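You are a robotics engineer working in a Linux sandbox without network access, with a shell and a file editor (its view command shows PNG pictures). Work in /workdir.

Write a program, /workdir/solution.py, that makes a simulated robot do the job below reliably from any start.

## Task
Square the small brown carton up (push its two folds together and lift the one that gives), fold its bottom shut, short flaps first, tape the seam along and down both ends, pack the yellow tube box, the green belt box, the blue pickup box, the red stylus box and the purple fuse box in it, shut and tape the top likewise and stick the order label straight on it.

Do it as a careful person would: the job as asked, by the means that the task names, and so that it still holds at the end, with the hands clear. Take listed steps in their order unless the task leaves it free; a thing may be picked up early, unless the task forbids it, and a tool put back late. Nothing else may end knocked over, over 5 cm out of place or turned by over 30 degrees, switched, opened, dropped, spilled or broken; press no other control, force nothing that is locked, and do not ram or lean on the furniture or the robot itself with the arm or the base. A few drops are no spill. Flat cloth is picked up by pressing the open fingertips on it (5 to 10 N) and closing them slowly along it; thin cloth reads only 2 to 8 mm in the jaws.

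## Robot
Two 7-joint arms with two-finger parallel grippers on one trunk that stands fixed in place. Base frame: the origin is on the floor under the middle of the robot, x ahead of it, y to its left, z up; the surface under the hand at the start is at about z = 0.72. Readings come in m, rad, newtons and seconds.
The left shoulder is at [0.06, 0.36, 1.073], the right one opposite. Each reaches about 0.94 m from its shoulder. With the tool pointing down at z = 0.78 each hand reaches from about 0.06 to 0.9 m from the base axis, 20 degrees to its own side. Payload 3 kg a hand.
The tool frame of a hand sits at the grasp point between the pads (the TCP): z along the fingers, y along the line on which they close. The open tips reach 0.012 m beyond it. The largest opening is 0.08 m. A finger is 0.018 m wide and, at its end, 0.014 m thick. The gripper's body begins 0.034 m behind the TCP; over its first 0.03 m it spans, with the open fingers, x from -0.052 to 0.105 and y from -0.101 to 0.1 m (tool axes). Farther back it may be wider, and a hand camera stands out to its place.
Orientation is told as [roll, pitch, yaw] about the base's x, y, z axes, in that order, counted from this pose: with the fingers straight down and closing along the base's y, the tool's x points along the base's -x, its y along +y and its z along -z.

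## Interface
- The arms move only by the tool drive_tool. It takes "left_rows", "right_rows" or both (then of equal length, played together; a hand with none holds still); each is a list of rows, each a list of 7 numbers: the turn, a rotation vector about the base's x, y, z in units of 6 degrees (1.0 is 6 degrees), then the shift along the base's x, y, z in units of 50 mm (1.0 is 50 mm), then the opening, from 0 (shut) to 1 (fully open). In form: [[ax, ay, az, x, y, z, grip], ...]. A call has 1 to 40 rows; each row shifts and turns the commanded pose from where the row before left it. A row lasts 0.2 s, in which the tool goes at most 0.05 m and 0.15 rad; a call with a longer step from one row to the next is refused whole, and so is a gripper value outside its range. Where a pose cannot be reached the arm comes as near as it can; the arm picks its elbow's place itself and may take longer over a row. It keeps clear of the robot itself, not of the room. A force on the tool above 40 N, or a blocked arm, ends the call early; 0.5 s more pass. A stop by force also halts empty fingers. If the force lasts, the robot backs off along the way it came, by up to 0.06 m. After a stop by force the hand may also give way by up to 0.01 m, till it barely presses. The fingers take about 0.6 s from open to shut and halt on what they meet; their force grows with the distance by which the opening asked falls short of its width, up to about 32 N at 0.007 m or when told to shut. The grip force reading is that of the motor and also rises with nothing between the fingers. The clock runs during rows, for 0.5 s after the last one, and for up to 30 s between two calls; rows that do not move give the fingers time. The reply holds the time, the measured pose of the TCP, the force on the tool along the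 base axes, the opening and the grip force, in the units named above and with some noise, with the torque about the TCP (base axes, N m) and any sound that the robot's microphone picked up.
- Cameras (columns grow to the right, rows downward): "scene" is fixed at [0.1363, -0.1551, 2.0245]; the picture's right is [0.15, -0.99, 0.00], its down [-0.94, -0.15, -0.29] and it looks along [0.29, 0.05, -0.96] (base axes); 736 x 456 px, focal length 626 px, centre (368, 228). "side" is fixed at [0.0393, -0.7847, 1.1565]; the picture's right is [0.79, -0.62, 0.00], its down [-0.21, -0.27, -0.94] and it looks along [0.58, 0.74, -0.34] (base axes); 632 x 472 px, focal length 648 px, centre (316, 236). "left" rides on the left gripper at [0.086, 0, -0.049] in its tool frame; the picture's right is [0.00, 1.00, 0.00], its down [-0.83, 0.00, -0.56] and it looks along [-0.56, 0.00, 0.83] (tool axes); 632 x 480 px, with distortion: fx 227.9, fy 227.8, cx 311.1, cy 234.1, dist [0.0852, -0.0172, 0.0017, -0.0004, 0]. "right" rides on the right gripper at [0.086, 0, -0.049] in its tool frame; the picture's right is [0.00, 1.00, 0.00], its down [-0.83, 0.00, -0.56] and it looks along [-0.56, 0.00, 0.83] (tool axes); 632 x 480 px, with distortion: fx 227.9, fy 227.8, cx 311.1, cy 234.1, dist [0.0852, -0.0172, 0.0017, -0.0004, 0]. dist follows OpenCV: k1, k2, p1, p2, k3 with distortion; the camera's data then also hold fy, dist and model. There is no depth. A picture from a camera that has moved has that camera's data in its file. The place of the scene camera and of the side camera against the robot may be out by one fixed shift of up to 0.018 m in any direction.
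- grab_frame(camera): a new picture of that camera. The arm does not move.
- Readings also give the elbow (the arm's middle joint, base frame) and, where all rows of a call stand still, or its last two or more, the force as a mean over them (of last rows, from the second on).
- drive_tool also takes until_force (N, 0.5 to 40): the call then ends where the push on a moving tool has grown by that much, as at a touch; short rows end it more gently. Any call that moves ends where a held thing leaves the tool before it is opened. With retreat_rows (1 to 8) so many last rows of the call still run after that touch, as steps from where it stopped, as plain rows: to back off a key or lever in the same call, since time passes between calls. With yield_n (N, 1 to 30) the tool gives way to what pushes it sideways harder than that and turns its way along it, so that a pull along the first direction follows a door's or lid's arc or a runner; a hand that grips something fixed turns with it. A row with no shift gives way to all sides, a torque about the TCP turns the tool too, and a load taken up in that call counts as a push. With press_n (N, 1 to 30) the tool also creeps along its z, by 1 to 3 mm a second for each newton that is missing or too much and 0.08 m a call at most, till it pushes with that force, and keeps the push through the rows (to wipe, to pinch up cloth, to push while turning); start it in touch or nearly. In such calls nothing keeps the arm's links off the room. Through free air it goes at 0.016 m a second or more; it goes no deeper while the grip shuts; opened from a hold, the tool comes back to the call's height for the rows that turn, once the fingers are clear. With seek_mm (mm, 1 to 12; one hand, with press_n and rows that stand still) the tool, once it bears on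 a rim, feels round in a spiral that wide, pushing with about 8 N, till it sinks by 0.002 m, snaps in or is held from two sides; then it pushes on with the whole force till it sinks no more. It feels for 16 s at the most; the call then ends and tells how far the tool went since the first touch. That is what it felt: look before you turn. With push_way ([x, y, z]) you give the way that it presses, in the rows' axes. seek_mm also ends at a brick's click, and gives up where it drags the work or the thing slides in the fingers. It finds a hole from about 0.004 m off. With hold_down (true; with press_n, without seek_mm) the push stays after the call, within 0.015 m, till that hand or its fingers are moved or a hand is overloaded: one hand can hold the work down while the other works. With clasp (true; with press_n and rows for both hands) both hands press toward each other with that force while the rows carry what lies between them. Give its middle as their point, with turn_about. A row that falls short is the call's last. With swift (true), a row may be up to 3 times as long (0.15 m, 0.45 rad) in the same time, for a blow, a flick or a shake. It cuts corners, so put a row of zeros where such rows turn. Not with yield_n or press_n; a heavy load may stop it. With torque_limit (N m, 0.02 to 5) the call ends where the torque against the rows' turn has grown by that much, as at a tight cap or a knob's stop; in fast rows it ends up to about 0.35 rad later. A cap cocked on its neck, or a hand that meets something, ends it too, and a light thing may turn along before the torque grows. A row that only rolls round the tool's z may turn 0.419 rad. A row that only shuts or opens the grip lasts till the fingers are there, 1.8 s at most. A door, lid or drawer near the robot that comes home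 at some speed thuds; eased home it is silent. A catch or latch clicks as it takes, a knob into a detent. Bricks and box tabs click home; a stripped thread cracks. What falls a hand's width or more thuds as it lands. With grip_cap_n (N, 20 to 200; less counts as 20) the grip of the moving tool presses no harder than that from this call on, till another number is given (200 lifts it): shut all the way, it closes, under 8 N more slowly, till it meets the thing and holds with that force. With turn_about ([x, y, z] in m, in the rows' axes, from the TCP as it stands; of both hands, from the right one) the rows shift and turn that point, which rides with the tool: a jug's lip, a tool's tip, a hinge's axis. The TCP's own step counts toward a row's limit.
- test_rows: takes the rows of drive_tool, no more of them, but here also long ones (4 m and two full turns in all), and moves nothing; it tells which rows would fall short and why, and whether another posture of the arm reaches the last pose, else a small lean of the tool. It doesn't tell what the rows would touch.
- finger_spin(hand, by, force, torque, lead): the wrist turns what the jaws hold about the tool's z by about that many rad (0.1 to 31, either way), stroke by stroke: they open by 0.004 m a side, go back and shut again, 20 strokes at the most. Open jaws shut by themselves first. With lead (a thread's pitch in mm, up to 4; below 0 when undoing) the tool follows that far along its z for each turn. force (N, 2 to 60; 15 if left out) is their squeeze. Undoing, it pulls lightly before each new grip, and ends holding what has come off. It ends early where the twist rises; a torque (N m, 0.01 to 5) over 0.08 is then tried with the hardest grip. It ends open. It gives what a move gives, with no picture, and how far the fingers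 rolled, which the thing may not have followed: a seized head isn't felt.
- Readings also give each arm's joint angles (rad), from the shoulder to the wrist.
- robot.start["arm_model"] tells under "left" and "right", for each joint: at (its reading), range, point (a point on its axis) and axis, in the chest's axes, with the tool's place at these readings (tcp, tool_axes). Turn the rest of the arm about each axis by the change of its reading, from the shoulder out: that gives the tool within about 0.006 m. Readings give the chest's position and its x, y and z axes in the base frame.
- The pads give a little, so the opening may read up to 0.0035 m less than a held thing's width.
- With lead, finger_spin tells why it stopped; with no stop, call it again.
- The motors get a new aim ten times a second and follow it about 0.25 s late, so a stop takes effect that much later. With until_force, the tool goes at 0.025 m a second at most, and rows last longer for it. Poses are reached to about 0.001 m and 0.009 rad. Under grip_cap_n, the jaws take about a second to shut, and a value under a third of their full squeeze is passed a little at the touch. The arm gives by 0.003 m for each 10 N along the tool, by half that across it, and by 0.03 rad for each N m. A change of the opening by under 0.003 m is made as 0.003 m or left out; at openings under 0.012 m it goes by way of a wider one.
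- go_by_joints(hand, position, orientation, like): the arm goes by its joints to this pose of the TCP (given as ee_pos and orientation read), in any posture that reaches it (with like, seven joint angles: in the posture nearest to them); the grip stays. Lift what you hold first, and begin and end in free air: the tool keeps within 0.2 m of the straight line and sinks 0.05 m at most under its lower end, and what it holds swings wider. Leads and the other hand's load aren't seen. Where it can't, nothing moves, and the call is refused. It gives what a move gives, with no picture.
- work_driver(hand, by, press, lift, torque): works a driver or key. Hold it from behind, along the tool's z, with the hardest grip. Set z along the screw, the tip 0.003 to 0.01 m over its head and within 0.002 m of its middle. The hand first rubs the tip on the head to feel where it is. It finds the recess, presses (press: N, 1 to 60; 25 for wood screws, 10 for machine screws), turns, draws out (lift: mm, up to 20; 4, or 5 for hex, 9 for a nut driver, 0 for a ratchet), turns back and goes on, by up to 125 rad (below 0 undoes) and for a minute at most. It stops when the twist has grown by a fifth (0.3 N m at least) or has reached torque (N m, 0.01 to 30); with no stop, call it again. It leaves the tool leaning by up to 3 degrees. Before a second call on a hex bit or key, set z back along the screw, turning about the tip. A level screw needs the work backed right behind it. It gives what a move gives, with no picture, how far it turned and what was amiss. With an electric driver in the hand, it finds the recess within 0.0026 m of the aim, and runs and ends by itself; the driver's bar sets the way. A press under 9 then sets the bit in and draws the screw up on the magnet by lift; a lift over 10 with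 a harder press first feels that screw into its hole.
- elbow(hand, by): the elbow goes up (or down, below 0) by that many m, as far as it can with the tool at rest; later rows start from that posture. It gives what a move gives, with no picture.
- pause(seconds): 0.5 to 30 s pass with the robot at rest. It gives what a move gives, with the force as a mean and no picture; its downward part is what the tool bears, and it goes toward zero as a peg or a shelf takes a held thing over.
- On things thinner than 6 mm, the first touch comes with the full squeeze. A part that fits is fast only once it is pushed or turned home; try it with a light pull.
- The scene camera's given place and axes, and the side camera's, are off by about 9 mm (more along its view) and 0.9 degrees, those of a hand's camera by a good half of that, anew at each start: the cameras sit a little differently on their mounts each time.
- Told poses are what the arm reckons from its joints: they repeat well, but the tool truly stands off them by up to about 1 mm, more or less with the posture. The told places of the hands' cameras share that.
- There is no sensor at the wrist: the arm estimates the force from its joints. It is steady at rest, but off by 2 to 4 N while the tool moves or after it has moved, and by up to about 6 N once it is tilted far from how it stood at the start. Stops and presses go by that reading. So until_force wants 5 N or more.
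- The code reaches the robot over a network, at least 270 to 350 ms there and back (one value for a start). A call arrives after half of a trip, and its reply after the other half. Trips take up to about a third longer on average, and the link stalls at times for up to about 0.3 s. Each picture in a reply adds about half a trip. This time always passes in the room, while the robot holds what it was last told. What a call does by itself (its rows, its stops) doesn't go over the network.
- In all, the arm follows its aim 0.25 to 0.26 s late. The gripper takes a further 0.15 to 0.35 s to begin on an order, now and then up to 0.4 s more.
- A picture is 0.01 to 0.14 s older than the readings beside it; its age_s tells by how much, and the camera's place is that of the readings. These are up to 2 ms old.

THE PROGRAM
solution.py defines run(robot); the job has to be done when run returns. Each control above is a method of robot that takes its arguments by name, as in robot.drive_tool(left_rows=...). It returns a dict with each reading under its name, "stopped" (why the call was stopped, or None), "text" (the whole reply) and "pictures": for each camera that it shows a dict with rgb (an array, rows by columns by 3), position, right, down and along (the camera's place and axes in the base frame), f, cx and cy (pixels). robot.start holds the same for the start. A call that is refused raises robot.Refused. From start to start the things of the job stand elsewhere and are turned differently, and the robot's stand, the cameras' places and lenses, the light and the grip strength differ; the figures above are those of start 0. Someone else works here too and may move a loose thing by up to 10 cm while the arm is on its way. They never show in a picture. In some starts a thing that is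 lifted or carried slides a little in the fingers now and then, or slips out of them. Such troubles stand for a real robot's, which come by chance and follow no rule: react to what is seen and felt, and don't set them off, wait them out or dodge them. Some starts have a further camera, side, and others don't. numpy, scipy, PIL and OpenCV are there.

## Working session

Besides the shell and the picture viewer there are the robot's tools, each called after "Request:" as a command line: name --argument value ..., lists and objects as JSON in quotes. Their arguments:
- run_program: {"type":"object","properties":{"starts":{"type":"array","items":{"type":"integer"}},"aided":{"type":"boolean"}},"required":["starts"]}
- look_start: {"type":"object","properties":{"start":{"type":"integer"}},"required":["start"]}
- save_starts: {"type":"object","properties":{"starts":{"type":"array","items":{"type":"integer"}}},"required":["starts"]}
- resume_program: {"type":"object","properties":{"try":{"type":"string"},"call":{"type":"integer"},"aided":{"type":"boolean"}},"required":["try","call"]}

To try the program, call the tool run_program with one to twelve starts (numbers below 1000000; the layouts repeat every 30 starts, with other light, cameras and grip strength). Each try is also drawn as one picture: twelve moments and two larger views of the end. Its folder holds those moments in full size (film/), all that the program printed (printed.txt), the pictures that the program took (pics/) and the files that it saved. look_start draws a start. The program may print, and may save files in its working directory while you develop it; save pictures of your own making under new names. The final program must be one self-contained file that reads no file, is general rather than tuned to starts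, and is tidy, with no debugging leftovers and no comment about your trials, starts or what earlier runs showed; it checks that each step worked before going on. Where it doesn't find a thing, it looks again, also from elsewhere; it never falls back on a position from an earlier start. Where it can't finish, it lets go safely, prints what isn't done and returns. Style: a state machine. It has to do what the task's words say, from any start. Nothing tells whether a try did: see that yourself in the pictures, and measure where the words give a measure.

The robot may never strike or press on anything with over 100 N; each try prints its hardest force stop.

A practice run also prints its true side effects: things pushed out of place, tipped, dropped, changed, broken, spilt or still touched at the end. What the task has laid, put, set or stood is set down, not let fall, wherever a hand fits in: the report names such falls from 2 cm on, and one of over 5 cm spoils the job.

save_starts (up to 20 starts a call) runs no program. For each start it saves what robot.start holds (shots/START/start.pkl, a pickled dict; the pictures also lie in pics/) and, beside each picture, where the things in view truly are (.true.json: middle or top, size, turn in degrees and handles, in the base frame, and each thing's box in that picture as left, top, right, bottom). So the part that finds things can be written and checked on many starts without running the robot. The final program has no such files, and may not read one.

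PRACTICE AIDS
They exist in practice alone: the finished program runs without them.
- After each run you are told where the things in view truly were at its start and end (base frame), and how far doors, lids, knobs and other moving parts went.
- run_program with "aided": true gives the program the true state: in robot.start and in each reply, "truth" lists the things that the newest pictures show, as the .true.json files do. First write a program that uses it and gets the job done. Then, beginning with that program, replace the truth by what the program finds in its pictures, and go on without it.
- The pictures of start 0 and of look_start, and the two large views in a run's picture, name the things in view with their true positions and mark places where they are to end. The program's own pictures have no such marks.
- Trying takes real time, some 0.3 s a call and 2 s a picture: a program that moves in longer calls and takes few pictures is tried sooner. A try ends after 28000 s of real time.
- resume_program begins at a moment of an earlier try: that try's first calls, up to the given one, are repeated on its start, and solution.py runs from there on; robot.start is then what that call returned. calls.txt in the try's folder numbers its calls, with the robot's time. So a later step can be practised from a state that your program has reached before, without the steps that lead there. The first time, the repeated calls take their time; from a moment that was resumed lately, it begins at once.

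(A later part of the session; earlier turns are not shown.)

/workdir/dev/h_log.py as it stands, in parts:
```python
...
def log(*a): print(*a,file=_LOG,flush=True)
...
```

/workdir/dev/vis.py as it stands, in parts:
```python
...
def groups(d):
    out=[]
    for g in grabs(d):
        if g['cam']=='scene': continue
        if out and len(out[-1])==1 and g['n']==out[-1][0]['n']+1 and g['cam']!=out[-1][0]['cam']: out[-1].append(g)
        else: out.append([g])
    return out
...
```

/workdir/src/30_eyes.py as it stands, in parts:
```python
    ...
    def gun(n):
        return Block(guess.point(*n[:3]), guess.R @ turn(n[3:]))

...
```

View /workdir/v/a.png

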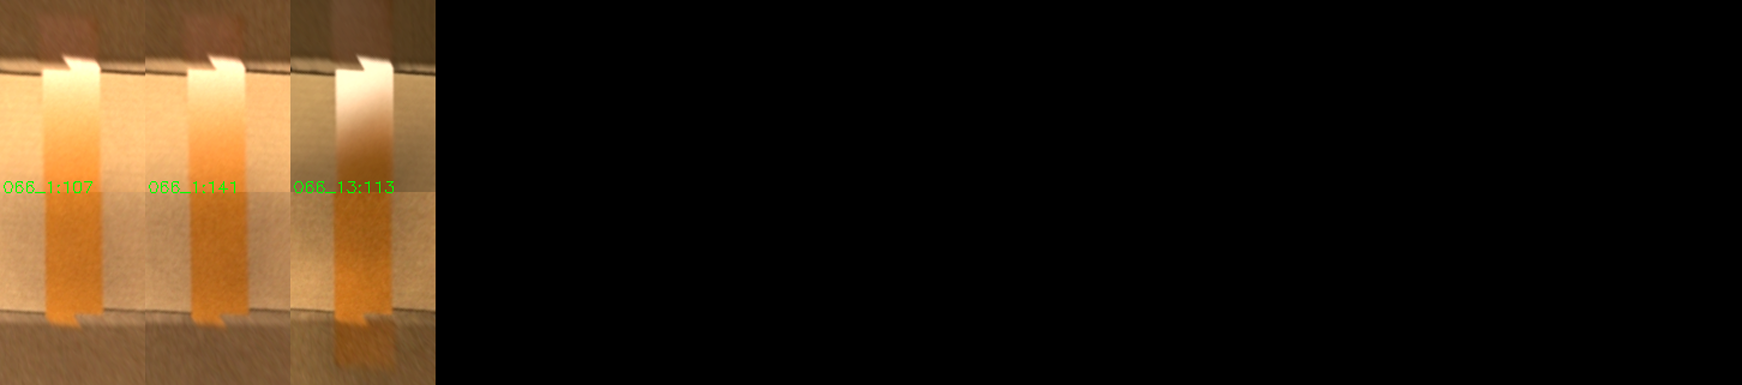

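View /workdir/runs/066_start1/film.png

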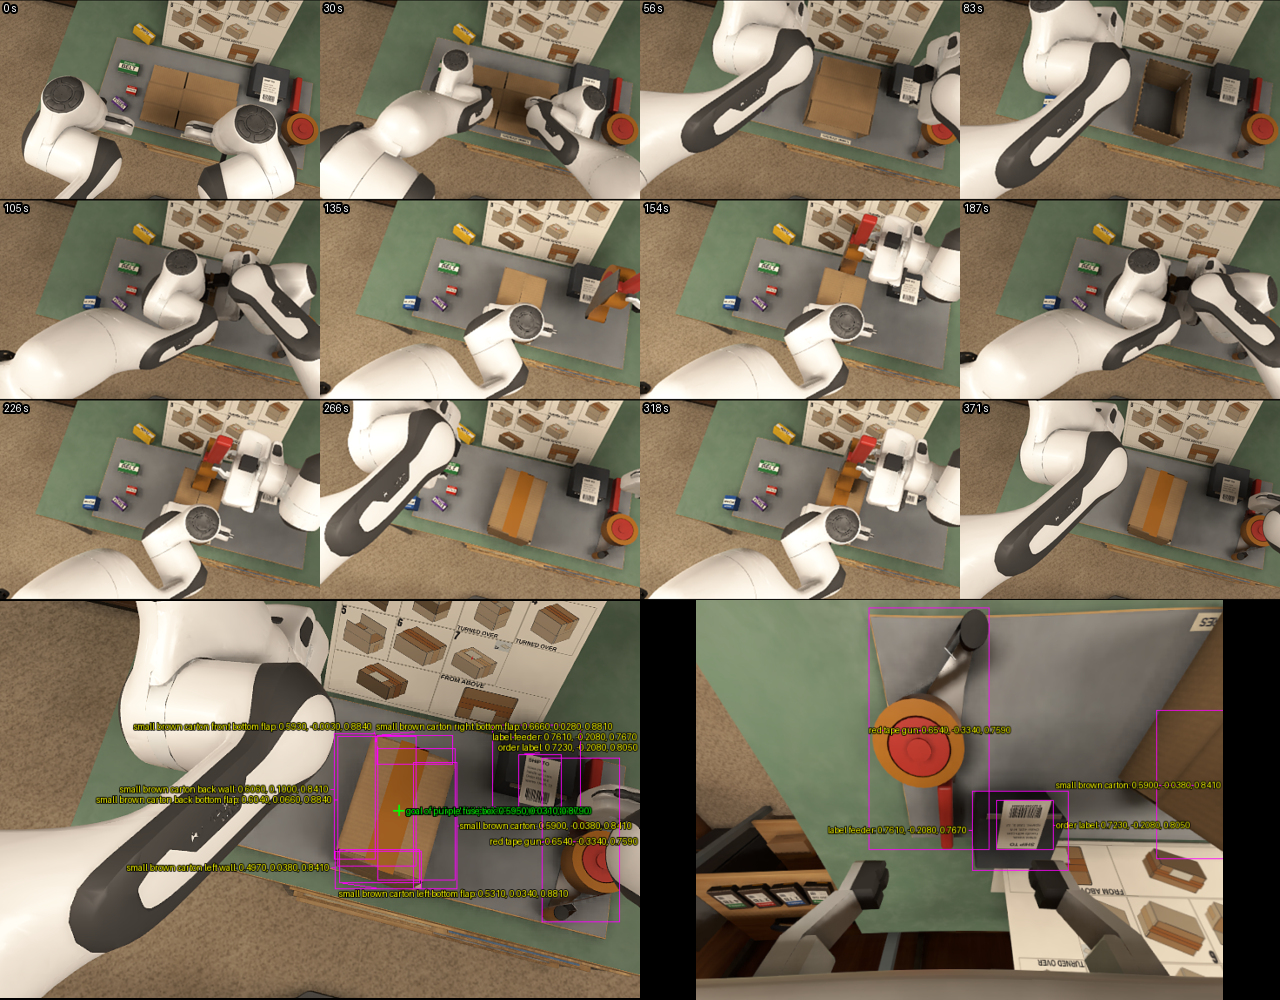

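```bash
cd /workdir && cat tools/tt.py; cat dev/h_log.py; grep -n "" runs/066_start1/log.txt | sed -n '/tape t=118/,+24p' | cut -c1-330
```

```text
"""tt.py RUN...: one block per tape attempt"""
import sys,glob,re
for pat in sys.argv[1:]:
  for d in sorted(glob.glob('/workdir/runs/'+pat)):
    L=re.sub(r'\n  #\d+ ~',' |',open(d+'/log.txt').read()).split('\n[')
    for i,s in enumerate(L):
        if not re.match(r'\[?\d+\] tape ',s): continue
        print(d.split('/')[-1],s.split('\n')[0][:60])
        out=[]
        for l in s.split('\n')[1:]:
            if 'find_gun_sli' in l: out.append('see'+re.findall(r'\[[^]]*\]',l)[-1].replace(' ',''))
            elif 'TROUBLE' in l: out.append(l.strip()[:60])
            m=re.search(r'roller l(\S+) n(\S+) u(\S+) Fn(\S+) Fz(\S+) Tz(\S+)(?: gun(\S+))?',l)
            if m and abs(float(m[1]))<50 and float(m[3])<60:
                c=re.search(r'C\[(\S+?),(\S+?),(\S+?)\]',l)
                out.append('\n    n%.0f u%.0f Fz%.0f T%s %s %s C%s %s'%(float(m[2]),float(m[3]),float(m[5]),m[6],m[7],re.search(r' r\[[^]]*\]F\[[^]]*\]w0.0(\d+)',l)[1],c and ','.join(x[2:] for x in c.groups()),' '.join(re.findall(r'heard: ([a-z, ]*)',l))))
        t=re.search(r'see taped.*?(\[[\d., ]+\])\)',L[i+1]) if i+1<len(L) else None
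        print('  ',' '.join(out),'=>',t and t[1])


# ---- dev: logging, state saving, resuming
import pickle as _pk, base64 as _b64, time as _time
_LOG=open('log.txt','w'); _JOINTS=open('joints.txt','w'); _SAVED=[]; _GRABS=[]; _TRUTH={}
def log(*a): print(*a,file=_LOG,flush=True)
def _flat(o):
    if isinstance(o,(Block,Carton,Pose)): return (type(o).__name__,{k:_flat(v) for k,v in vars(o).items()})
    if isinstance(o,dict): return {k:_flat(v) for k,v in o.items()}
    return o
def _unflat(o):
    if isinstance(o,tuple) and len(o)==2 and o[0] in ('Block','Carton','Pose'): return globals()[o[0]](**{k:_unflat(v) for k,v in o[1].items()})
    if isinstance(o,dict): return {k:_unflat(v) for k,v in o.items()}
    return o
def _angles(T):
    o=[]
    for t in T:
        n=t['name']
        if n=='small brown carton': o.insert(0,f"C{t['centre']}y{t['yaw']:.0f}t{t['tilt']}")
        elif 'now' in t and 'carton' in n: o.append(''.join(w[0] for w in n.split()[3:])+f"{t['now']:.0f}")
    return ' '.join(sorted(o)).replace(', ',',')
class Spy:
    def __init__(s,robot): s._r=robot; s.start=robot.start; s.Refused=robot.Refused; s.t=robot.start.get('t',0); s.n=0; s.job=None; s.state=''; s.see(robot.start)
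    def see(s,r):
        for t in r.get('truth',[]): _TRUTH[t['name']]=dict(t,seen=s.n)
    def __getattr__(s,name):
        f=getattr(s._r,name)
        def call(**k):
            s.n+=1
            try: r=f(**k)
            except s.Refused as e: log('  #%d'%s.n,name,'REFUSED',e); raise
            s.t=r.get('t',s.t); s.see(r)
            if name=='grab_frame':
                j=s.job; _GRABS.append(dict(n=s.n,cam=k['camera'],state=s.state,t=s.t,truth=dict(_TRUTH),carton=_flat(j.carton),aim=_flat(j.arms.aim),packed=list(j.packed),done=set(j.done)))
                _pk.dump(_GRABS,open('grabs.pkl','wb'))
            elif name=='test_rows':
                if 'fall short' in r['text']: log('  #%d'%s.n,'test:',r['text'][:150].replace('\n',' '))
            else:
                extra=[l[:170] for l in r['text'].split('\n') if l.startswith('heard') or 'reach' in l]
                _JOINTS.write('%d %s %s %s\n'%(s.n,s.state,np.round(r['left_joint angles'],2).tolist(),np.round(r['right_joint angles'],2).tolist())); _JOINTS.flush()
                hs=[h for h in HANDS if h+'_rows' in k or k.get('hand')==h]
                log('  #%d t%.0f'%(s.n,s.t),name[:5],*[f"{h[0]}{r[h+'_ee_pos']}F{np.round(r[h+'_wrist_force']).astype(int).tolist()}w{r[h+'_gripper_width']}".replace(', ',',') for h in hs],r['stopped'] or '',*extra,_angles(r.get('truth',[])))
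            return r
        return call
_KEEP=('board','carton','boxes','packed','done','gun_home','gun_slide','strips','inspected')
def _traced(name):
    f=getattr(Job,name)
    def g(self):
        spy=self.arms.robot; spy.state=name
        _SAVED.append(dict(n=spy.n,t=spy.t,state=name,aim=_flat(self.arms.aim),eyes=_flat({k:v for k,v in vars(self.eyes).items() if k in('mounts','casts')}),truth=dict(_TRUTH),**{k:_pk.loads(_pk.dumps(_flat(getattr(self,k)))) for k in _KEEP}))
        _pk.dump(_SAVED,open('states.pkl','wb'))
        c=self.carton
        log('[%d] %s t=%.0f'%(len(_SAVED)-1,name,spy.t),c and '%s %.3f %.3f y%.1f s%.0f %s'%(c.posture,c.x,c.y,c.yaw,c.skew,np.round(c.flaps).astype(int)))
        if name==STOP_AT[0] and (STOP_AT[1] is None or c.posture==STOP_AT[1]): raise SystemExit
        try: return f(self)
        except Trouble as e:
            log('  TROUBLE',e); _TROUBLES.append(e)
            if len(_TROUBLES)>MAX_TROUBLES:
                for cam in ('scene','left','right'): spy.grab_frame(camera=cam)
                print('stop at',name,e); raise SystemExit
            raise
    setattr(Job,name,g)
for _n in 'survey assess clear square stand fold_short fold_long tape inspect_tape tip_over set_upright spread pack label inspect_label shift stow_gun'.split():
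    if hasattr(Job,_n): _traced(_n)
_move0=Arms.move
def _move(self,left=None,right=None,**o):
    r=_move0(self,left,right,**o); j=self.robot.job; out=[]
    for h,p in zip(HANDS,(left,right)):
        if p:
            m,a=self.pose(h),self.aim[h]; out.append(h[0]+'e'+str(np.round((m.p-a.p)*1000,1).tolist())+str(np.round(np.degrees(rotvec(m.R@a.R.T)),1).tolist()))
    if j.gun_slide is not None and right:
        m=self.pose('right'); c=j.carton; d=m.p+m.R@(ROLLER+j.gun_slide)-c.point(); g=_TRUTH.get('red tape gun')
        out.append('roller l%.1f n%.1f u%.1f'%(d@c.left*1000,d@c.near*1000,d[2]*1000))
        F=self.force('right'); out.append('Fn%.1f Fz%.1f Tz%.2f'%(F@c.near,F[2],vec(*self.reading['right_ft_torque'])@m.R[:,2]))
        if g and g['seen']==self.robot.n: out.append('gun'+str(np.round((vec(*g['centre'])-m.p)@m.R*1000).astype(int).tolist()))
    log('  #%d ~'%self.robot.n,' '.join(out).replace(', ',','))
    return r
def _stepwise(self,left=None,right=None,**o):
    if self.robot.state not in STEPWISE or o: return _move(self,left,right,**o)
    for a,b in itertools.zip_longest(left or [],right or []):
        if a or b: _move(self,a and [a],b and [b])
Arms.move=_stepwise; STEPWISE=()
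STOP_AT=(None,None); MAX_TROUBLES=0; _TROUBLES=[]; RESUME=None
def run(robot):
    spy=Spy(robot); j=spy.job=Job(spy); first='survey'
    if RESUME:
        S=_pk.loads(_b64.b64decode(RESUME)); first=S['state']; spy.n=S['n']; j.arms.aim=_unflat(S['aim']); vars(j.eyes).update(_unflat(S['eyes']))
        for k,v in S['truth'].items(): _TRUTH.setdefault(k,v)
        for k in _KEEP: setattr(j,k,_unflat(S[k]))
    try: j.run(first)
    except SystemExit: pass
    log('END t=%.0f'%spy.t)
57:[8] tape t=118 inverted 0.599 0.033 y89.3 s3 [90 89 90 90]
58:  #35 t123 drive r[0.6292,-0.2997,0.9503]F[0,1,1]w0.0799  C[0.595,-0.039,0.841]y-1t90 bbf90 bw93 fbf90 ftf1 lbf90 ltf-0 lw87 rbf90
59:  #35 ~ re[-0.0,-0.6,0.3][-0.3,-0.0,0.2]
60:  see find_gun s0.96 [] 0s ([689.2, -317.8, 774.0], [0.0, -0.0, 0.3])
61:  #37 t128 drive r[0.6884,-0.3177,0.7731]F[0,0,1]w0.0218  C[0.595,-0.039,0.841]y-1t90 bbf90 bw93 fbf90 lbf90 ltf-0 lw87
62:  #37 ~ re[0.2,0.1,-0.9][0.2,0.1,-0.1]
63:  #38 t135 drive r[0.6314,-0.2038,1.1058]F[-2,0,1]w0.0218  C[0.595,-0.039,0.841]y-1t90 bbf90 bw93 fbf90 lbf90 ltf-0 lw87 rbf90
64:  #38 ~ re[1.2,-1.0,-0.7][-0.3,0.5,0.1] roller l-222.0 n0.3 u51.5 Fn2.5 Fz0.9 Tz-0.08 gun[27,-18,14]
65:  #39 t137 drive r[0.7888,0.0145,1.0899]F[-3,-1,1]w0.0218  C[0.595,-0.039,0.841]y-1t90 bbf90 bw93 fbf90 lbf90 ltf-0 lw87 rbf90
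66:  #39 ~ re[0.4,-0.6,-1.1][-0.2,0.1,0.3] roller l-1.6 n-135.0 u40.9 Fn3.3 Fz1.2 Tz-0.05 gun[27,-18,15]
67:  see find_gun_sli s0.99 [] 0s [-0.5, -0.0, 0.2]
68:  #41 t142 drive r[0.7561,0.0104,1.0349]F[1,0,1]w0.0227  C[0.595,-0.039,0.841]y-1t90 bbf90 bw93 fbf90 lbf90 ltf-0 lw87 rbf90
69:  #41 ~ re[2.0,-2.4,-0.6][-0.3,-0.9,0.1] roller l-3.3 n-106.0 u-14.5 Fn-0.9 Fz1.2 Tz-0.59 gun[27,-19,15]
70:  #42 t144 drive r[0.7801,0.0119,1.0349]F[-3,0,2]w0.0218  C[0.595,-0.039,0.841]y-1t90 bbf90 bw93 fbf90 lbf90 ltf-0 lw87 rbf90
71:  #42 ~ re[0.5,-0.5,-0.6][-0.0,0.3,0.3] roller l-0.9 n-126.5 u-13.3 Fn2.9 Fz1.5 Tz-0.08 gun[28,-18,15]
72:  #43 t148 drive r[0.7499,0.0101,1.0343]F[0,1,0]w0.0234  C[0.595,-0.039,0.841]y-1t90 bbf90 bw93 fbf90 lbf90 ltf-0 lw87 rbf90
73:  #43 ~ re[1.8,-2.8,-1.2][-0.2,-0.7,-0.1] roller l-3.1 n-99.4 u-14.9 Fn-0.4 Fz0.2 Tz-0.61 gun[27,-20,14]
74:  #44 t150 drive r[0.7806,0.0113,1.0343]F[-3,0,1]w0.0218  C[0.595,-0.039,0.841]y-1t90 bbf90 bw93 fbf90 lbf90 ltf-0 lw87 rbf90
75:  #44 ~ re[1.0,-1.1,-1.2][-0.1,0.3,0.3] roller l-1.6 n-127.2 u-13.9 Fn3.2 Fz0.8 Tz0.10 gun[30,-18,15]
76:  #45 t154 drive r[0.7409,0.0102,1.035]F[0,-1,1]w0.0246  C[0.595,-0.039,0.841]y-1t90 bbf90 bw93 fbf90 lbf90 ltf-0 lw87 rbf90
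77:  #45 ~ re[2.8,-2.8,-0.5][-0.2,-0.8,-0.1] roller l-3.3 n-90.8 u-14.3 Fn0.4 Fz1.4 Tz-0.69 gun[30,-22,14]
78:  #46 t156 drive r[0.7808,0.0106,1.0341]F[-3,1,0]w0.0218  C[0.595,-0.039,0.841]y-1t90 bbf90 bw93 fbf90 lbf90 ltf-0 lw87 rbf90
79:  #46 ~ re[1.2,-1.8,-1.4][-0.0,0.3,0.3] roller l-2.2 n-127.3 u-14.1 Fn3.3 Fz0.3 Tz0.00 gun[33,-18,14]
80:  TROUBLE the tape did not catch
81:  #47 t165 drive r[0.689,-0.3189,0.8039]F[-1,1,-3]w0.0218  C[0.596,-0.039,0.841]y-1t90 bbf90 bw93 fbf90 lbf90 ltf-0 lw87 rbf90
```

```bash
cd /workdir && cat dev/h_t2.py; ls runs | tr '\n' ' '; ls dev tools
```

```text
def _tape(self):
    arms, carton = self.arms, self.carton
    def at(*place, side=0.0, **how): return gun_pose(carton, vec(0,0,0), *place, **how)+carton.left*side
    def go(*p): arms.move(right=list(p))
    self.take_gun(self.search_gun())
    go(at(-0.135, 0.04, 97, speed=FAST, wait=0.2)); self.eyes.find_gun_in_hand()
    log('EXP far wall')
    go(at(-0.127, -0.03, 97, speed=0.12), at(-0.122, -0.064, 97, speed=SLOW,wait=0.4))
    for k,p in enumerate(np.arange(0,0.0141,0.002)): go(at(p-END_WALL,-0.064+0.006*k,97,speed=GENTLE,wait=0.2))
    wall=0.014-END_WALL
    go(at(wall, -0.008, 97), at(-0.105, 0.016, 97), at(-0.088, 0.016, 88),at(-0.085, 0.009, 87, speed=GENTLE), at(-0.05, 0.009, 86))
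    pin = arms.aim["left"].but(opening=OPEN)
    arms.move([pin + Z * 0.05, pin + Z * 0.07 + carton.left * 0.14, side_pin(carton, 0.05) + carton.left * 0.04, None, side_pin(carton, 0.01, speed=SLOW), side_pin(carton, -0.006, speed=GENTLE)],[None, None, None, at(0.04, 0.0085, 85, speed=SLOW)])
    def near_wall(slope,u0,press):
        log('EXP near wall',slope,u0,press)
        go(at(0.097, 0.008, 82), at(0.112, 0.009, 72), at(0.125, 0.002, 52, speed=SLOW), at(0.123, -0.012, slope, speed=SLOW, wait=0.4))
        go(at(END_WALL-press,u0,slope,speed=GENTLE,wait=0.2))
        for u in (-0.028,-0.038,-0.048,-0.057): go(at(END_WALL-press,u,slope,speed=0.03,wait=0.2))
        go(at(0.114, -0.061, 44), at(0.118, -0.064, 53, wait=0.4))
        go(at(0.16, -0.045, 55, speed=0.15), at(0.16, 0.1, 80, speed=0.15))
    def restart(n=0.04):
        go(at(n,0.04,85,speed=FAST),at(n,0.016,85,wait=0.2)); go(at(n,0.0085,85,speed=GENTLE,wait=0.2))
    near_wall(30,-0.02,0.009)
    restart(); near_wall(30,-0.012,0.009)
    restart(); near_wall(20,-0.02,0.009)
    restart(); near_wall(30,-0.02,0.015)
    log('EXP force')
    go(at(-0.085,0.04,85,speed=FAST),at(-0.085,0.016,85,wait=0.4))
    for k in range(11): go(at(-0.085+0.015*k,0.014-0.0006*k,85,speed=0.05,wait=0.2))
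    for k in range(2): go(at(0.08+0.01*k,0.009,85,speed=0.05,wait=0.2))
    go(at(0.09,0.1,85,speed=0.15))
    log('EXP side')
    go(at(-0.085,0.04,85,side=-0.024,speed=FAST),at(-0.085,0.016,85,side=-0.024,wait=0.4))
    for k in range(11): go(at(-0.085+0.015*k,0.0085,85,side=-0.024+0.002*k,speed=0.05,wait=0.2))
    go(at(0.09,0.1,85,speed=0.15))
    raise SystemExit
Job.tape=_tape; _traced('tape')
003_start0 004_start0 005_start0 006_start0 007_start0 008_start0 009_start0 010_start0 011_start0 012_start0 013_start0 014_start0 015_start0 016_start0 017_start0 018_start0 019_start0 020_start0 021_start0 022_start0 023_start1 023_start2 024_start0 025_start0 026_start0 027_start0 028_start0 029_start0 030_start0 031_start0 032_start0 033_start0 034_start0 035_start0 036_start0 037_start0 038_start0 039_start0 040_start0 041_start0 042_start0 043_start0 044_start0 045_start0 046_start0 047_start0 048_start1 048_start11 048_start15 048_start16 048_start18 048_start20 048_start25 048_start3 048_start4 048_start5 048_start6 048_start9 049_start18 049_start20 049_start3 050_start0 051_start0 051_start3 051_start9 052_start1 052_start3 053_start3 053_start6 054_start3 055_start3 056_start6 057_start1 057_start12 057_start18 057_start26 057_start3 057_start6 058_start1 058_start12 059_start1 059_start13 059_start26 059_start3 059_start4 059_start6 060_start1 060_start26 060_start3 060_start4 060_start42 061_start1 061_start17 061_start23 061_start3 061_start4 061_start58 061_start6 062_start23 063_start1 063_start6 064_start1 064_start11 064_start13 064_start14 064_start2 064_start20 064_start23 064_start3 064_start6 064_start9 065_start1 065_start6 066_start1 066_start13 dev:
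bk.py
body.py
cam.py
data.py
ed.py
h_cmp.py
h_log.py
h_opt.py
h_rehearse.py
h_resume.py
h_t1.py
h_t2.py
h_truth.py
kin.py
lib.py
mk.sh
mock.py
near.py
near2.py
prog.py
resume.py
truth.py
v_box.py
v_boxcol.py
v_bshow.py
v_cal.py
v_cart.py
v_chk.py
v_g0.py
v_g1.py
v_gun.py
v_inh.py
v_show.py
v_tape0.py
vis.py
wdet.py
wsearch.py
wshow.py

tools:
ex.py
f.py
g.py
it.py
m.py
mont.py
p.sh
s.sh
t.py
tab.py
tr.py
tt.py
```

```bash
cd /workdir && for r in 065_start1 065_start6; do echo $r; python - <<EOF
import re
L=re.sub(r'\n  #\d+ ~',' |',open('/workdir/runs/$r/log.txt').read()).split('\n')
on=False
for l in L:
    if l.startswith('EXP'): on=True; print(l); continue
    m=re.search(r'roller l(\S+) n(\S+) u(\S+) Fn(\S+) Fz(\S+) Tz(\S+)(?: gun(\S+))?',l)
    if on and m:
        w=re.search(r' r\[[^]]*\]F\[[^]]*\]w0.0(\d+)',l)
        print('   l%s n%s u%s Fn%s Fz%s T%s %s'%m.groups(),w and w[1],' '.join(re.findall(r'heard: ([a-z, ]*)',l)))
EOF
done | grep -v "u10[0-9]\.\|u4[0-9]\." | head -170
```

```text
065_start1
EXP far wall
   l0.1 n-122.0 u-62.9 Fn3.4 Fz1.5 T0.04 [27,-17,15] 218 
   l-0.3 n-115.5 u-62.6 Fn2.6 Fz0.1 T-0.07 [27,-18,15] 218 
   l-0.2 n-115.1 u-56.5 Fn0.4 Fz0.3 T-0.42 [27,-17,15] 218 
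   l0.4 n-113.7 u-50.8 Fn0.3 Fz0.7 T-0.61 [27,-18,15] 22 
   l0.1 n-113.1 u-45.7 Fn-1.6 Fz0.2 T-0.89 [28,-18,15] 22 
   l0.2 n-110.7 u-40.0 Fn-1.4 Fz-0.6 T-0.89 [27,-18,15] 223 rip 
   l-0.1 n-109.5 u-33.4 Fn-1.0 Fz0.5 T-0.80 [27,-18,15] 223 rip 
   l-0.5 n-107.2 u-27.2 Fn-2.1 Fz0.5 T-0.97 [27,-18,15] 225 
   l-0.4 n-105.2 u-21.7 Fn-2.8 Fz-0.6 T-0.83 [26,-19,15] 227 
   l0.9 n-49.8 u13.5 Fn1.6 Fz10.5 T-0.10 [28,-17,16] 218 rip, rip 
   l1.5 n41.0 u13.4 Fn2.3 Fz12.7 T-0.00 [29,-17,16] 218 rip 
EXP near wall 30 -0.02 0.009
   l1.0 n124.2 u-11.4 Fn3.6 Fz1.4 T0.02 [29,-17,16] 218 rip 
   l1.8 n109.9 u-21.8 Fn6.0 Fz0.3 T0.38 [30,-16,15] 227 
   l1.3 n109.4 u-29.7 Fn6.3 Fz1.6 T0.31 [30,-16,16] 227 
   l1.2 n109.5 u-39.2 Fn5.0 Fz1.3 T0.30 [30,-15,16] 227 
   l0.7 n109.1 u-49.1 Fn5.8 Fz1.5 T0.47 [30,-16,16] 227 
   l0.9 n108.7 u-58.3 Fn6.7 Fz1.6 T0.55 [30,-15,16] 227 
   l-0.1 n118.0 u-63.1 Fn3.7 Fz1.4 T0.14 [30,-16,16] 228 
   l-0.5 n40.6 u17.2 Fn2.2 Fz0.2 T-0.07 [30,-17,15] 218 
   l0.4 n39.1 u14.5 Fn3.2 Fz13.6 T0.07 [30,-18,16] 218 rip 
EXP near wall 30 -0.012 0.009
   l0.2 n123.2 u-12.1 Fn2.4 Fz1.1 T-0.08 [30,-17,15] 218 rip 
   l0.7 n109.2 u-13.4 Fn6.3 Fz0.8 T0.68 [31,-15,15] 23 rip 
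   l0.5 n108.7 u-29.7 Fn6.1 Fz1.2 T0.53 [31,-16,15] 23 
   l0.5 n108.9 u-39.3 Fn5.3 Fz0.6 T0.37 [32,-16,16] 23 
   l0.6 n108.6 u-49.5 Fn6.6 Fz1.8 T0.52 [31,-16,15] 23 
   l0.4 n108.4 u-58.4 Fn5.8 Fz1.8 T0.32 [31,-15,15] 231 
   l0.0 n118.7 u-64.0 Fn3.6 Fz0.7 T-0.04 [31,-15,15] 23 
   l-0.7 n39.6 u16.9 Fn3.0 Fz1.7 T-0.09 [31,-17,15] 218 
   l0.6 n39.3 u15.8 Fn3.2 Fz17.9 T0.13 [31,-17,15] 218 rip 
EXP near wall 20 -0.02 0.009
   l0.0 n122.9 u-13.0 Fn2.6 Fz1.1 T0.03 [31,-17,15] 218 rip 
   l0.1 n109.5 u-22.7 Fn8.5 Fz1.8 T0.48 [31,-15,15] 231 rip 
   l1.1 n108.9 u-30.9 Fn8.0 Fz1.7 T0.51 [32,-14,15] 232 rip 
   l0.9 n108.3 u-40.5 Fn6.2 Fz1.0 T0.38 [31,-14,15] 232 
   l0.1 n108.3 u-50.1 Fn5.6 Fz1.7 T0.35 [31,-15,15] 232 
   l0.3 n108.3 u-59.1 Fn5.9 Fz1.9 T0.55 [31,-15,15] 232 
   l-0.7 n117.1 u-63.2 Fn4.5 Fz2.0 T0.12 [32,-15,15] 232 
   l-2.1 n39.2 u16.2 Fn2.6 Fz1.9 T-0.05 [31,-18,15] 218 
   l-1.1 n39.3 u16.2 Fn3.1 Fz19.0 T0.19 [31,-17,16] 218 rip 
EXP near wall 30 -0.02 0.015
   l-1.2 n122.2 u-13.3 Fn3.0 Fz1.6 T0.18 [31,-17,16] 218 rip 
   l0.4 n102.3 u-22.4 Fn6.5 Fz1.1 T0.60 [34,-14,15] 244 rip 
   l0.0 n102.4 u-30.3 Fn6.2 Fz2.0 T0.43 [34,-14,15] 244 
   l0.1 n101.8 u-40.3 Fn6.3 Fz0.4 T0.41 [34,-13,15] 244 
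   l0.0 n101.9 u-49.3 Fn7.0 Fz1.3 T0.38 [35,-13,16] 244 
   l0.3 n102.1 u-58.5 Fn5.9 Fz0.7 T0.42 [35,-13,15] 244 
   l-0.2 n120.3 u-64.2 Fn9.2 Fz4.2 T0.18 [34,-15,16] 235 
EXP force
   l-0.7 n-85.1 u24.5 Fn2.7 Fz17.9 T0.19 [39,-17,14] 218 rip 
   l-0.5 n-85.1 u24.5 Fn3.1 Fz21.8 T0.28 [40,-18,14] 218 
   l0.6 n-73.6 u24.0 Fn0.1 Fz22.7 T-0.12 [39,-17,15] 218 rip 
   l1.3 n-58.2 u23.4 Fn0.3 Fz22.1 T-0.31 [38,-18,15] 218 rip 
   l1.2 n-43.7 u23.7 Fn0.2 Fz25.7 T-0.21 [39,-18,15] 218 rip 
   l1.3 n-28.2 u23.6 Fn0.0 Fz25.9 T-0.28 [38,-18,16] 218 rip 
   l1.6 n-14.0 u23.2 Fn-0.0 Fz28.1 T-0.23 [38,-17,15] 218 
   l1.3 n0.9 u22.6 Fn-0.3 Fz27.9 T-0.01 [37,-18,15] 218 rip 
   l1.8 n17.0 u21.7 Fn0.3 Fz27.3 T-0.20 [36,-18,15] 218 rip 
   l2.1 n31.3 u20.4 Fn1.1 Fz28.3 T-0.04 [35,-17,16] 218 rip 
   l2.1 n46.0 u19.5 Fn-0.6 Fz28.0 T-0.23 [34,-17,15] 218 rip 
   l1.7 n61.8 u18.0 Fn0.4 Fz28.4 T-0.01 [34,-18,16] 218 rip 
   l2.1 n77.0 u17.9 Fn0.0 Fz24.8 T-0.09 [33,-18,15] 218 rip 
   l2.4 n86.5 u17.7 Fn0.9 Fz25.7 T-0.06 [33,-17,15] 218 
EXP side
   l-24.2 n-85.7 u18.1 Fn2.9 Fz8.4 T-0.12 [34,-17,15] 218 snap 
   l-23.8 n-86.2 u18.0 Fn2.8 Fz23.4 T0.13 [34,-17,16] 218 
   l-22.1 n-73.5 u18.0 Fn0.0 Fz23.9 T-0.07 [33,-18,15] 218 
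   l-19.3 n-58.2 u18.1 Fn-0.1 Fz23.3 T-0.21 [33,-18,15] 218 
   l-17.9 n-43.3 u17.8 Fn0.7 Fz24.3 T-0.16 [33,-18,15] 218 
   l-15.2 n-29.0 u17.9 Fn0.9 Fz24.6 T-0.25 [33,-17,16] 218 
   l-13.7 n-13.9 u18.0 Fn-0.6 Fz23.9 T-0.04 [33,-18,16] 218 
   l-11.1 n0.1 u17.7 Fn-0.6 Fz25.6 T-0.07 [33,-17,15] 218 rip 
   l-8.9 n16.2 u17.9 Fn0.2 Fz25.9 T-0.14 [33,-18,16] 218 rip 
   l-6.9 n30.0 u17.8 Fn0.3 Fz26.6 T-0.19 [33,-17,15] 218 rip 
   l-4.4 n45.7 u17.8 Fn-0.3 Fz26.8 T-0.22 [33,-17,15] 218 rip 
   l-2.1 n60.2 u17.6 Fn-0.2 Fz27.4 T-0.02 [33,-18,15] 218 rip 
   l-0.8 n89.4 u99.5 Fn3.8 Fz0.3 T-0.01 [33,-18,16] 218 
065_start6
EXP far wall
   l-1.3 n-121.1 u-62.6 Fn-1.3 Fz-3.2 T0.12 [27,-18,14] 22 
   l-0.9 n-115.0 u-62.8 Fn-2.3 Fz-3.5 T0.17 [27,-18,15] 22 
   l-1.2 n-114.2 u-56.8 Fn-3.7 Fz-4.7 T-0.07 [27,-17,15] 22 
   l-1.0 n-113.8 u-51.0 Fn-4.6 Fz-4.5 T-0.26 [27,-18,15] 22 
   l-0.9 n-113.4 u-45.5 Fn-5.7 Fz-5.7 T-0.40 [27,-18,15] 22 
   l-1.7 n-112.4 u-39.0 Fn-6.2 Fz-5.2 T-0.68 [27,-18,14] 22 rip 
   l-1.9 n-110.5 u-33.4 Fn-6.5 Fz-5.0 T-0.52 [27,-19,14] 22 rip 
   l-1.9 n-108.5 u-27.8 Fn-6.8 Fz-5.5 T-0.59 [27,-19,14] 222 
   l-2.4 n-106.8 u-22.0 Fn-7.4 Fz-5.0 T-0.57 [27,-19,15] 224 
   l0.5 n-50.0 u12.8 Fn-4.6 Fz5.3 T0.24 [28,-17,15] 22 rip, rip 
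   l-0.6 n40.4 u12.8 Fn-3.1 Fz4.9 T0.16 [28,-17,15] 22 rip 
EXP near wall 30 -0.02 0.009
   l0.2 n123.8 u-12.5 Fn-2.3 Fz-2.8 T0.47 [28,-18,15] 22 rip 
   l0.6 n109.3 u-21.1 Fn3.7 Fz-2.2 T0.80 [30,-15,15] 229 rip 
   l-0.3 n108.7 u-29.2 Fn2.0 Fz-1.7 T0.83 [30,-16,15] 229 
   l0.1 n108.9 u-39.1 Fn2.6 Fz-1.8 T0.96 [30,-15,15] 229 rip 
   l0.1 n108.8 u-49.1 Fn3.1 Fz-0.9 T0.90 [30,-15,15] 229 
   l0.0 n108.4 u-58.1 Fn1.5 Fz-1.0 T0.85 [30,-16,15] 229 
   l-0.6 n116.5 u-62.4 Fn0.4 Fz-3.4 T0.49 [30,-16,15] 229 
   l-0.0 n39.4 u17.3 Fn-1.1 Fz-3.5 T0.36 [29,-18,14] 22 
   l0.1 n39.5 u14.2 Fn-0.5 Fz9.3 T0.65 [30,-17,15] 22 rip 
EXP near wall 30 -0.012 0.009
   l-0.6 n122.3 u-12.0 Fn-2.8 Fz-3.1 T0.31 [29,-18,15] 22 rip 
   l0.6 n109.5 u-14.4 Fn5.4 Fz-3.3 T1.02 [31,-16,14] 229 rip 
   l0.6 n108.5 u-29.5 Fn2.9 Fz-0.9 T0.91 [31,-15,14] 231 
   l0.1 n108.6 u-40.0 Fn2.4 Fz-1.5 T0.86 [31,-16,15] 231 
   l-0.1 n108.3 u-49.9 Fn2.8 Fz-1.8 T0.88 [31,-15,15] 231 
   l0.4 n108.4 u-58.7 Fn1.4 Fz-1.5 T0.82 [31,-16,14] 231 
   l0.8 n117.4 u-63.0 Fn2.6 Fz-2.2 T0.55 [31,-15,15] 231 
   l-0.1 n38.4 u17.2 Fn-0.4 Fz-3.7 T0.32 [31,-18,14] 22 
   l0.5 n38.8 u15.6 Fn-0.1 Fz14.2 T0.73 [31,-17,14] 22 rip 
EXP near wall 20 -0.02 0.009
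   l1.4 n119.4 u-13.8 Fn-1.6 Fz-2.9 T0.41 [31,-17,14] 22 rip 
   l2.2 n108.1 u-22.4 Fn6.6 Fz-2.8 T1.08 [31,-15,15] 233 rip 
   l1.5 n107.7 u-30.8 Fn3.5 Fz-2.6 T1.04 [31,-15,14] 233 rip 
   l1.2 n107.4 u-39.6 Fn2.9 Fz-2.3 T0.86 [31,-15,15] 233 
   l1.4 n107.5 u-50.4 Fn2.8 Fz-2.9 T0.87 [31,-15,14] 233 
   l1.8 n107.3 u-58.4 Fn2.3 Fz-2.4 T0.89 [31,-15,14] 233 
   l-0.2 n116.7 u-63.8 Fn-0.3 Fz-3.9 T0.32 [31,-15,15] 233 
   l0.2 n38.4 u16.2 Fn-2.1 Fz-3.3 T0.39 [31,-17,14] 22 
   l0.8 n38.0 u15.6 Fn-2.6 Fz14.4 T0.68 [31,-17,14] 22 rip 
EXP near wall 30 -0.02 0.015
   l0.7 n121.7 u-13.5 Fn-2.0 Fz-4.2 T0.53 [31,-17,14] 22 rip 
   l1.7 n102.9 u-22.8 Fn4.7 Fz-3.1 T0.95 [34,-13,15] 242 rip 
   l2.5 n102.5 u-31.4 Fn3.3 Fz-2.2 T1.04 [34,-14,14] 242 
   l2.0 n102.2 u-41.0 Fn3.2 Fz-2.5 T1.03 [34,-13,14] 242 
   l2.0 n102.1 u-50.7 Fn3.5 Fz-2.2 T1.06 [34,-13,14] 242 
   l1.7 n102.2 u-60.4 Fn3.1 Fz-2.1 T0.97 [34,-13,14] 242 
   l2.1 n119.3 u-63.7 Fn5.6 Fz-0.1 T0.73 [34,-14,14] 238 
EXP force
   l1.1 n-86.8 u18.2 Fn-1.3 Fz4.0 T0.29 [34,-17,14] 22 rip 
   l1.2 n-86.6 u18.2 Fn-1.3 Fz7.5 T0.35 [34,-17,14] 22 
   l3.3 n-72.7 u18.1 Fn-4.7 Fz8.7 T0.10 [33,-18,14] 22 rip 
   l2.8 n-58.5 u17.8 Fn-5.1 Fz11.7 T0.31 [33,-17,15] 22 rip 
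   l2.7 n-43.6 u18.2 Fn-4.3 Fz11.8 T0.32 [33,-17,14] 22 rip 
   l3.4 n-29.3 u17.8 Fn-4.9 Fz14.7 T0.17 [33,-17,14] 22 rip 
   l3.5 n-14.1 u18.0 Fn-4.5 Fz15.0 T0.28 [33,-17,14] 22 
   l2.7 n0.5 u18.0 Fn-5.9 Fz17.9 T0.27 [33,-18,15] 22 rip 
   l3.2 n15.2 u18.0 Fn-5.0 Fz20.9 T0.06 [33,-17,14] 22 rip 
   l3.1 n29.6 u17.9 Fn-5.9 Fz19.9 T0.11 [33,-17,14] 22 rip 
   l3.1 n44.8 u18.0 Fn-6.2 Fz24.9 T0.28 [33,-17,15] 22 rip 
   l3.4 n59.0 u17.9 Fn-5.8 Fz24.9 T0.26 [33,-18,14] 22 rip 
   l3.6 n74.3 u18.0 Fn-5.5 Fz25.6 T0.04 [33,-17,14] 22 rip 
   l3.6 n84.6 u17.9 Fn-5.8 Fz26.9 T0.15 [33,-17,14] 22 
EXP side
   l-22.4 n-87.0 u17.9 Fn-2.0 Fz3.8 T0.21 [33,-18,15] 22 snap 
   l-22.1 n-87.2 u17.8 Fn-2.7 Fz21.3 T0.47 [33,-17,15] 22 
   l-20.3 n-74.1 u17.8 Fn-6.0 Fz20.4 T0.18 [33,-17,14] 22 
   l-18.3 n-58.8 u17.7 Fn-5.7 Fz21.4 T0.32 [33,-17,14] 22 
   l-16.0 n-43.8 u17.9 Fn-5.2 Fz22.1 T0.22 [33,-17,15] 22 
   l-13.5 n-29.3 u17.9 Fn-6.0 Fz21.8 T0.01 [33,-18,14] 22 
   l-11.9 n-14.8 u17.9 Fn-6.5 Fz22.7 T0.20 [33,-18,14] 22 rip 
   l-9.6 n0.8 u17.7 Fn-5.9 Fz24.3 T0.24 [33,-18,14] 22 rip 
   l-7.3 n15.8 u17.8 Fn-6.5 Fz25.2 T0.19 [33,-18,14] 22 rip 
   l-4.7 n30.0 u17.8 Fn-5.9 Fz25.0 T0.10 [33,-18,14] 22 rip 
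   l-3.1 n45.2 u17.9 Fn-6.2 Fz25.6 T0.12 [33,-18,14] 22 rip 
   l-0.7 n60.5 u17.7 Fn-5.3 Fz25.8 T0.18 [33,-18,15] 22 rip 
```

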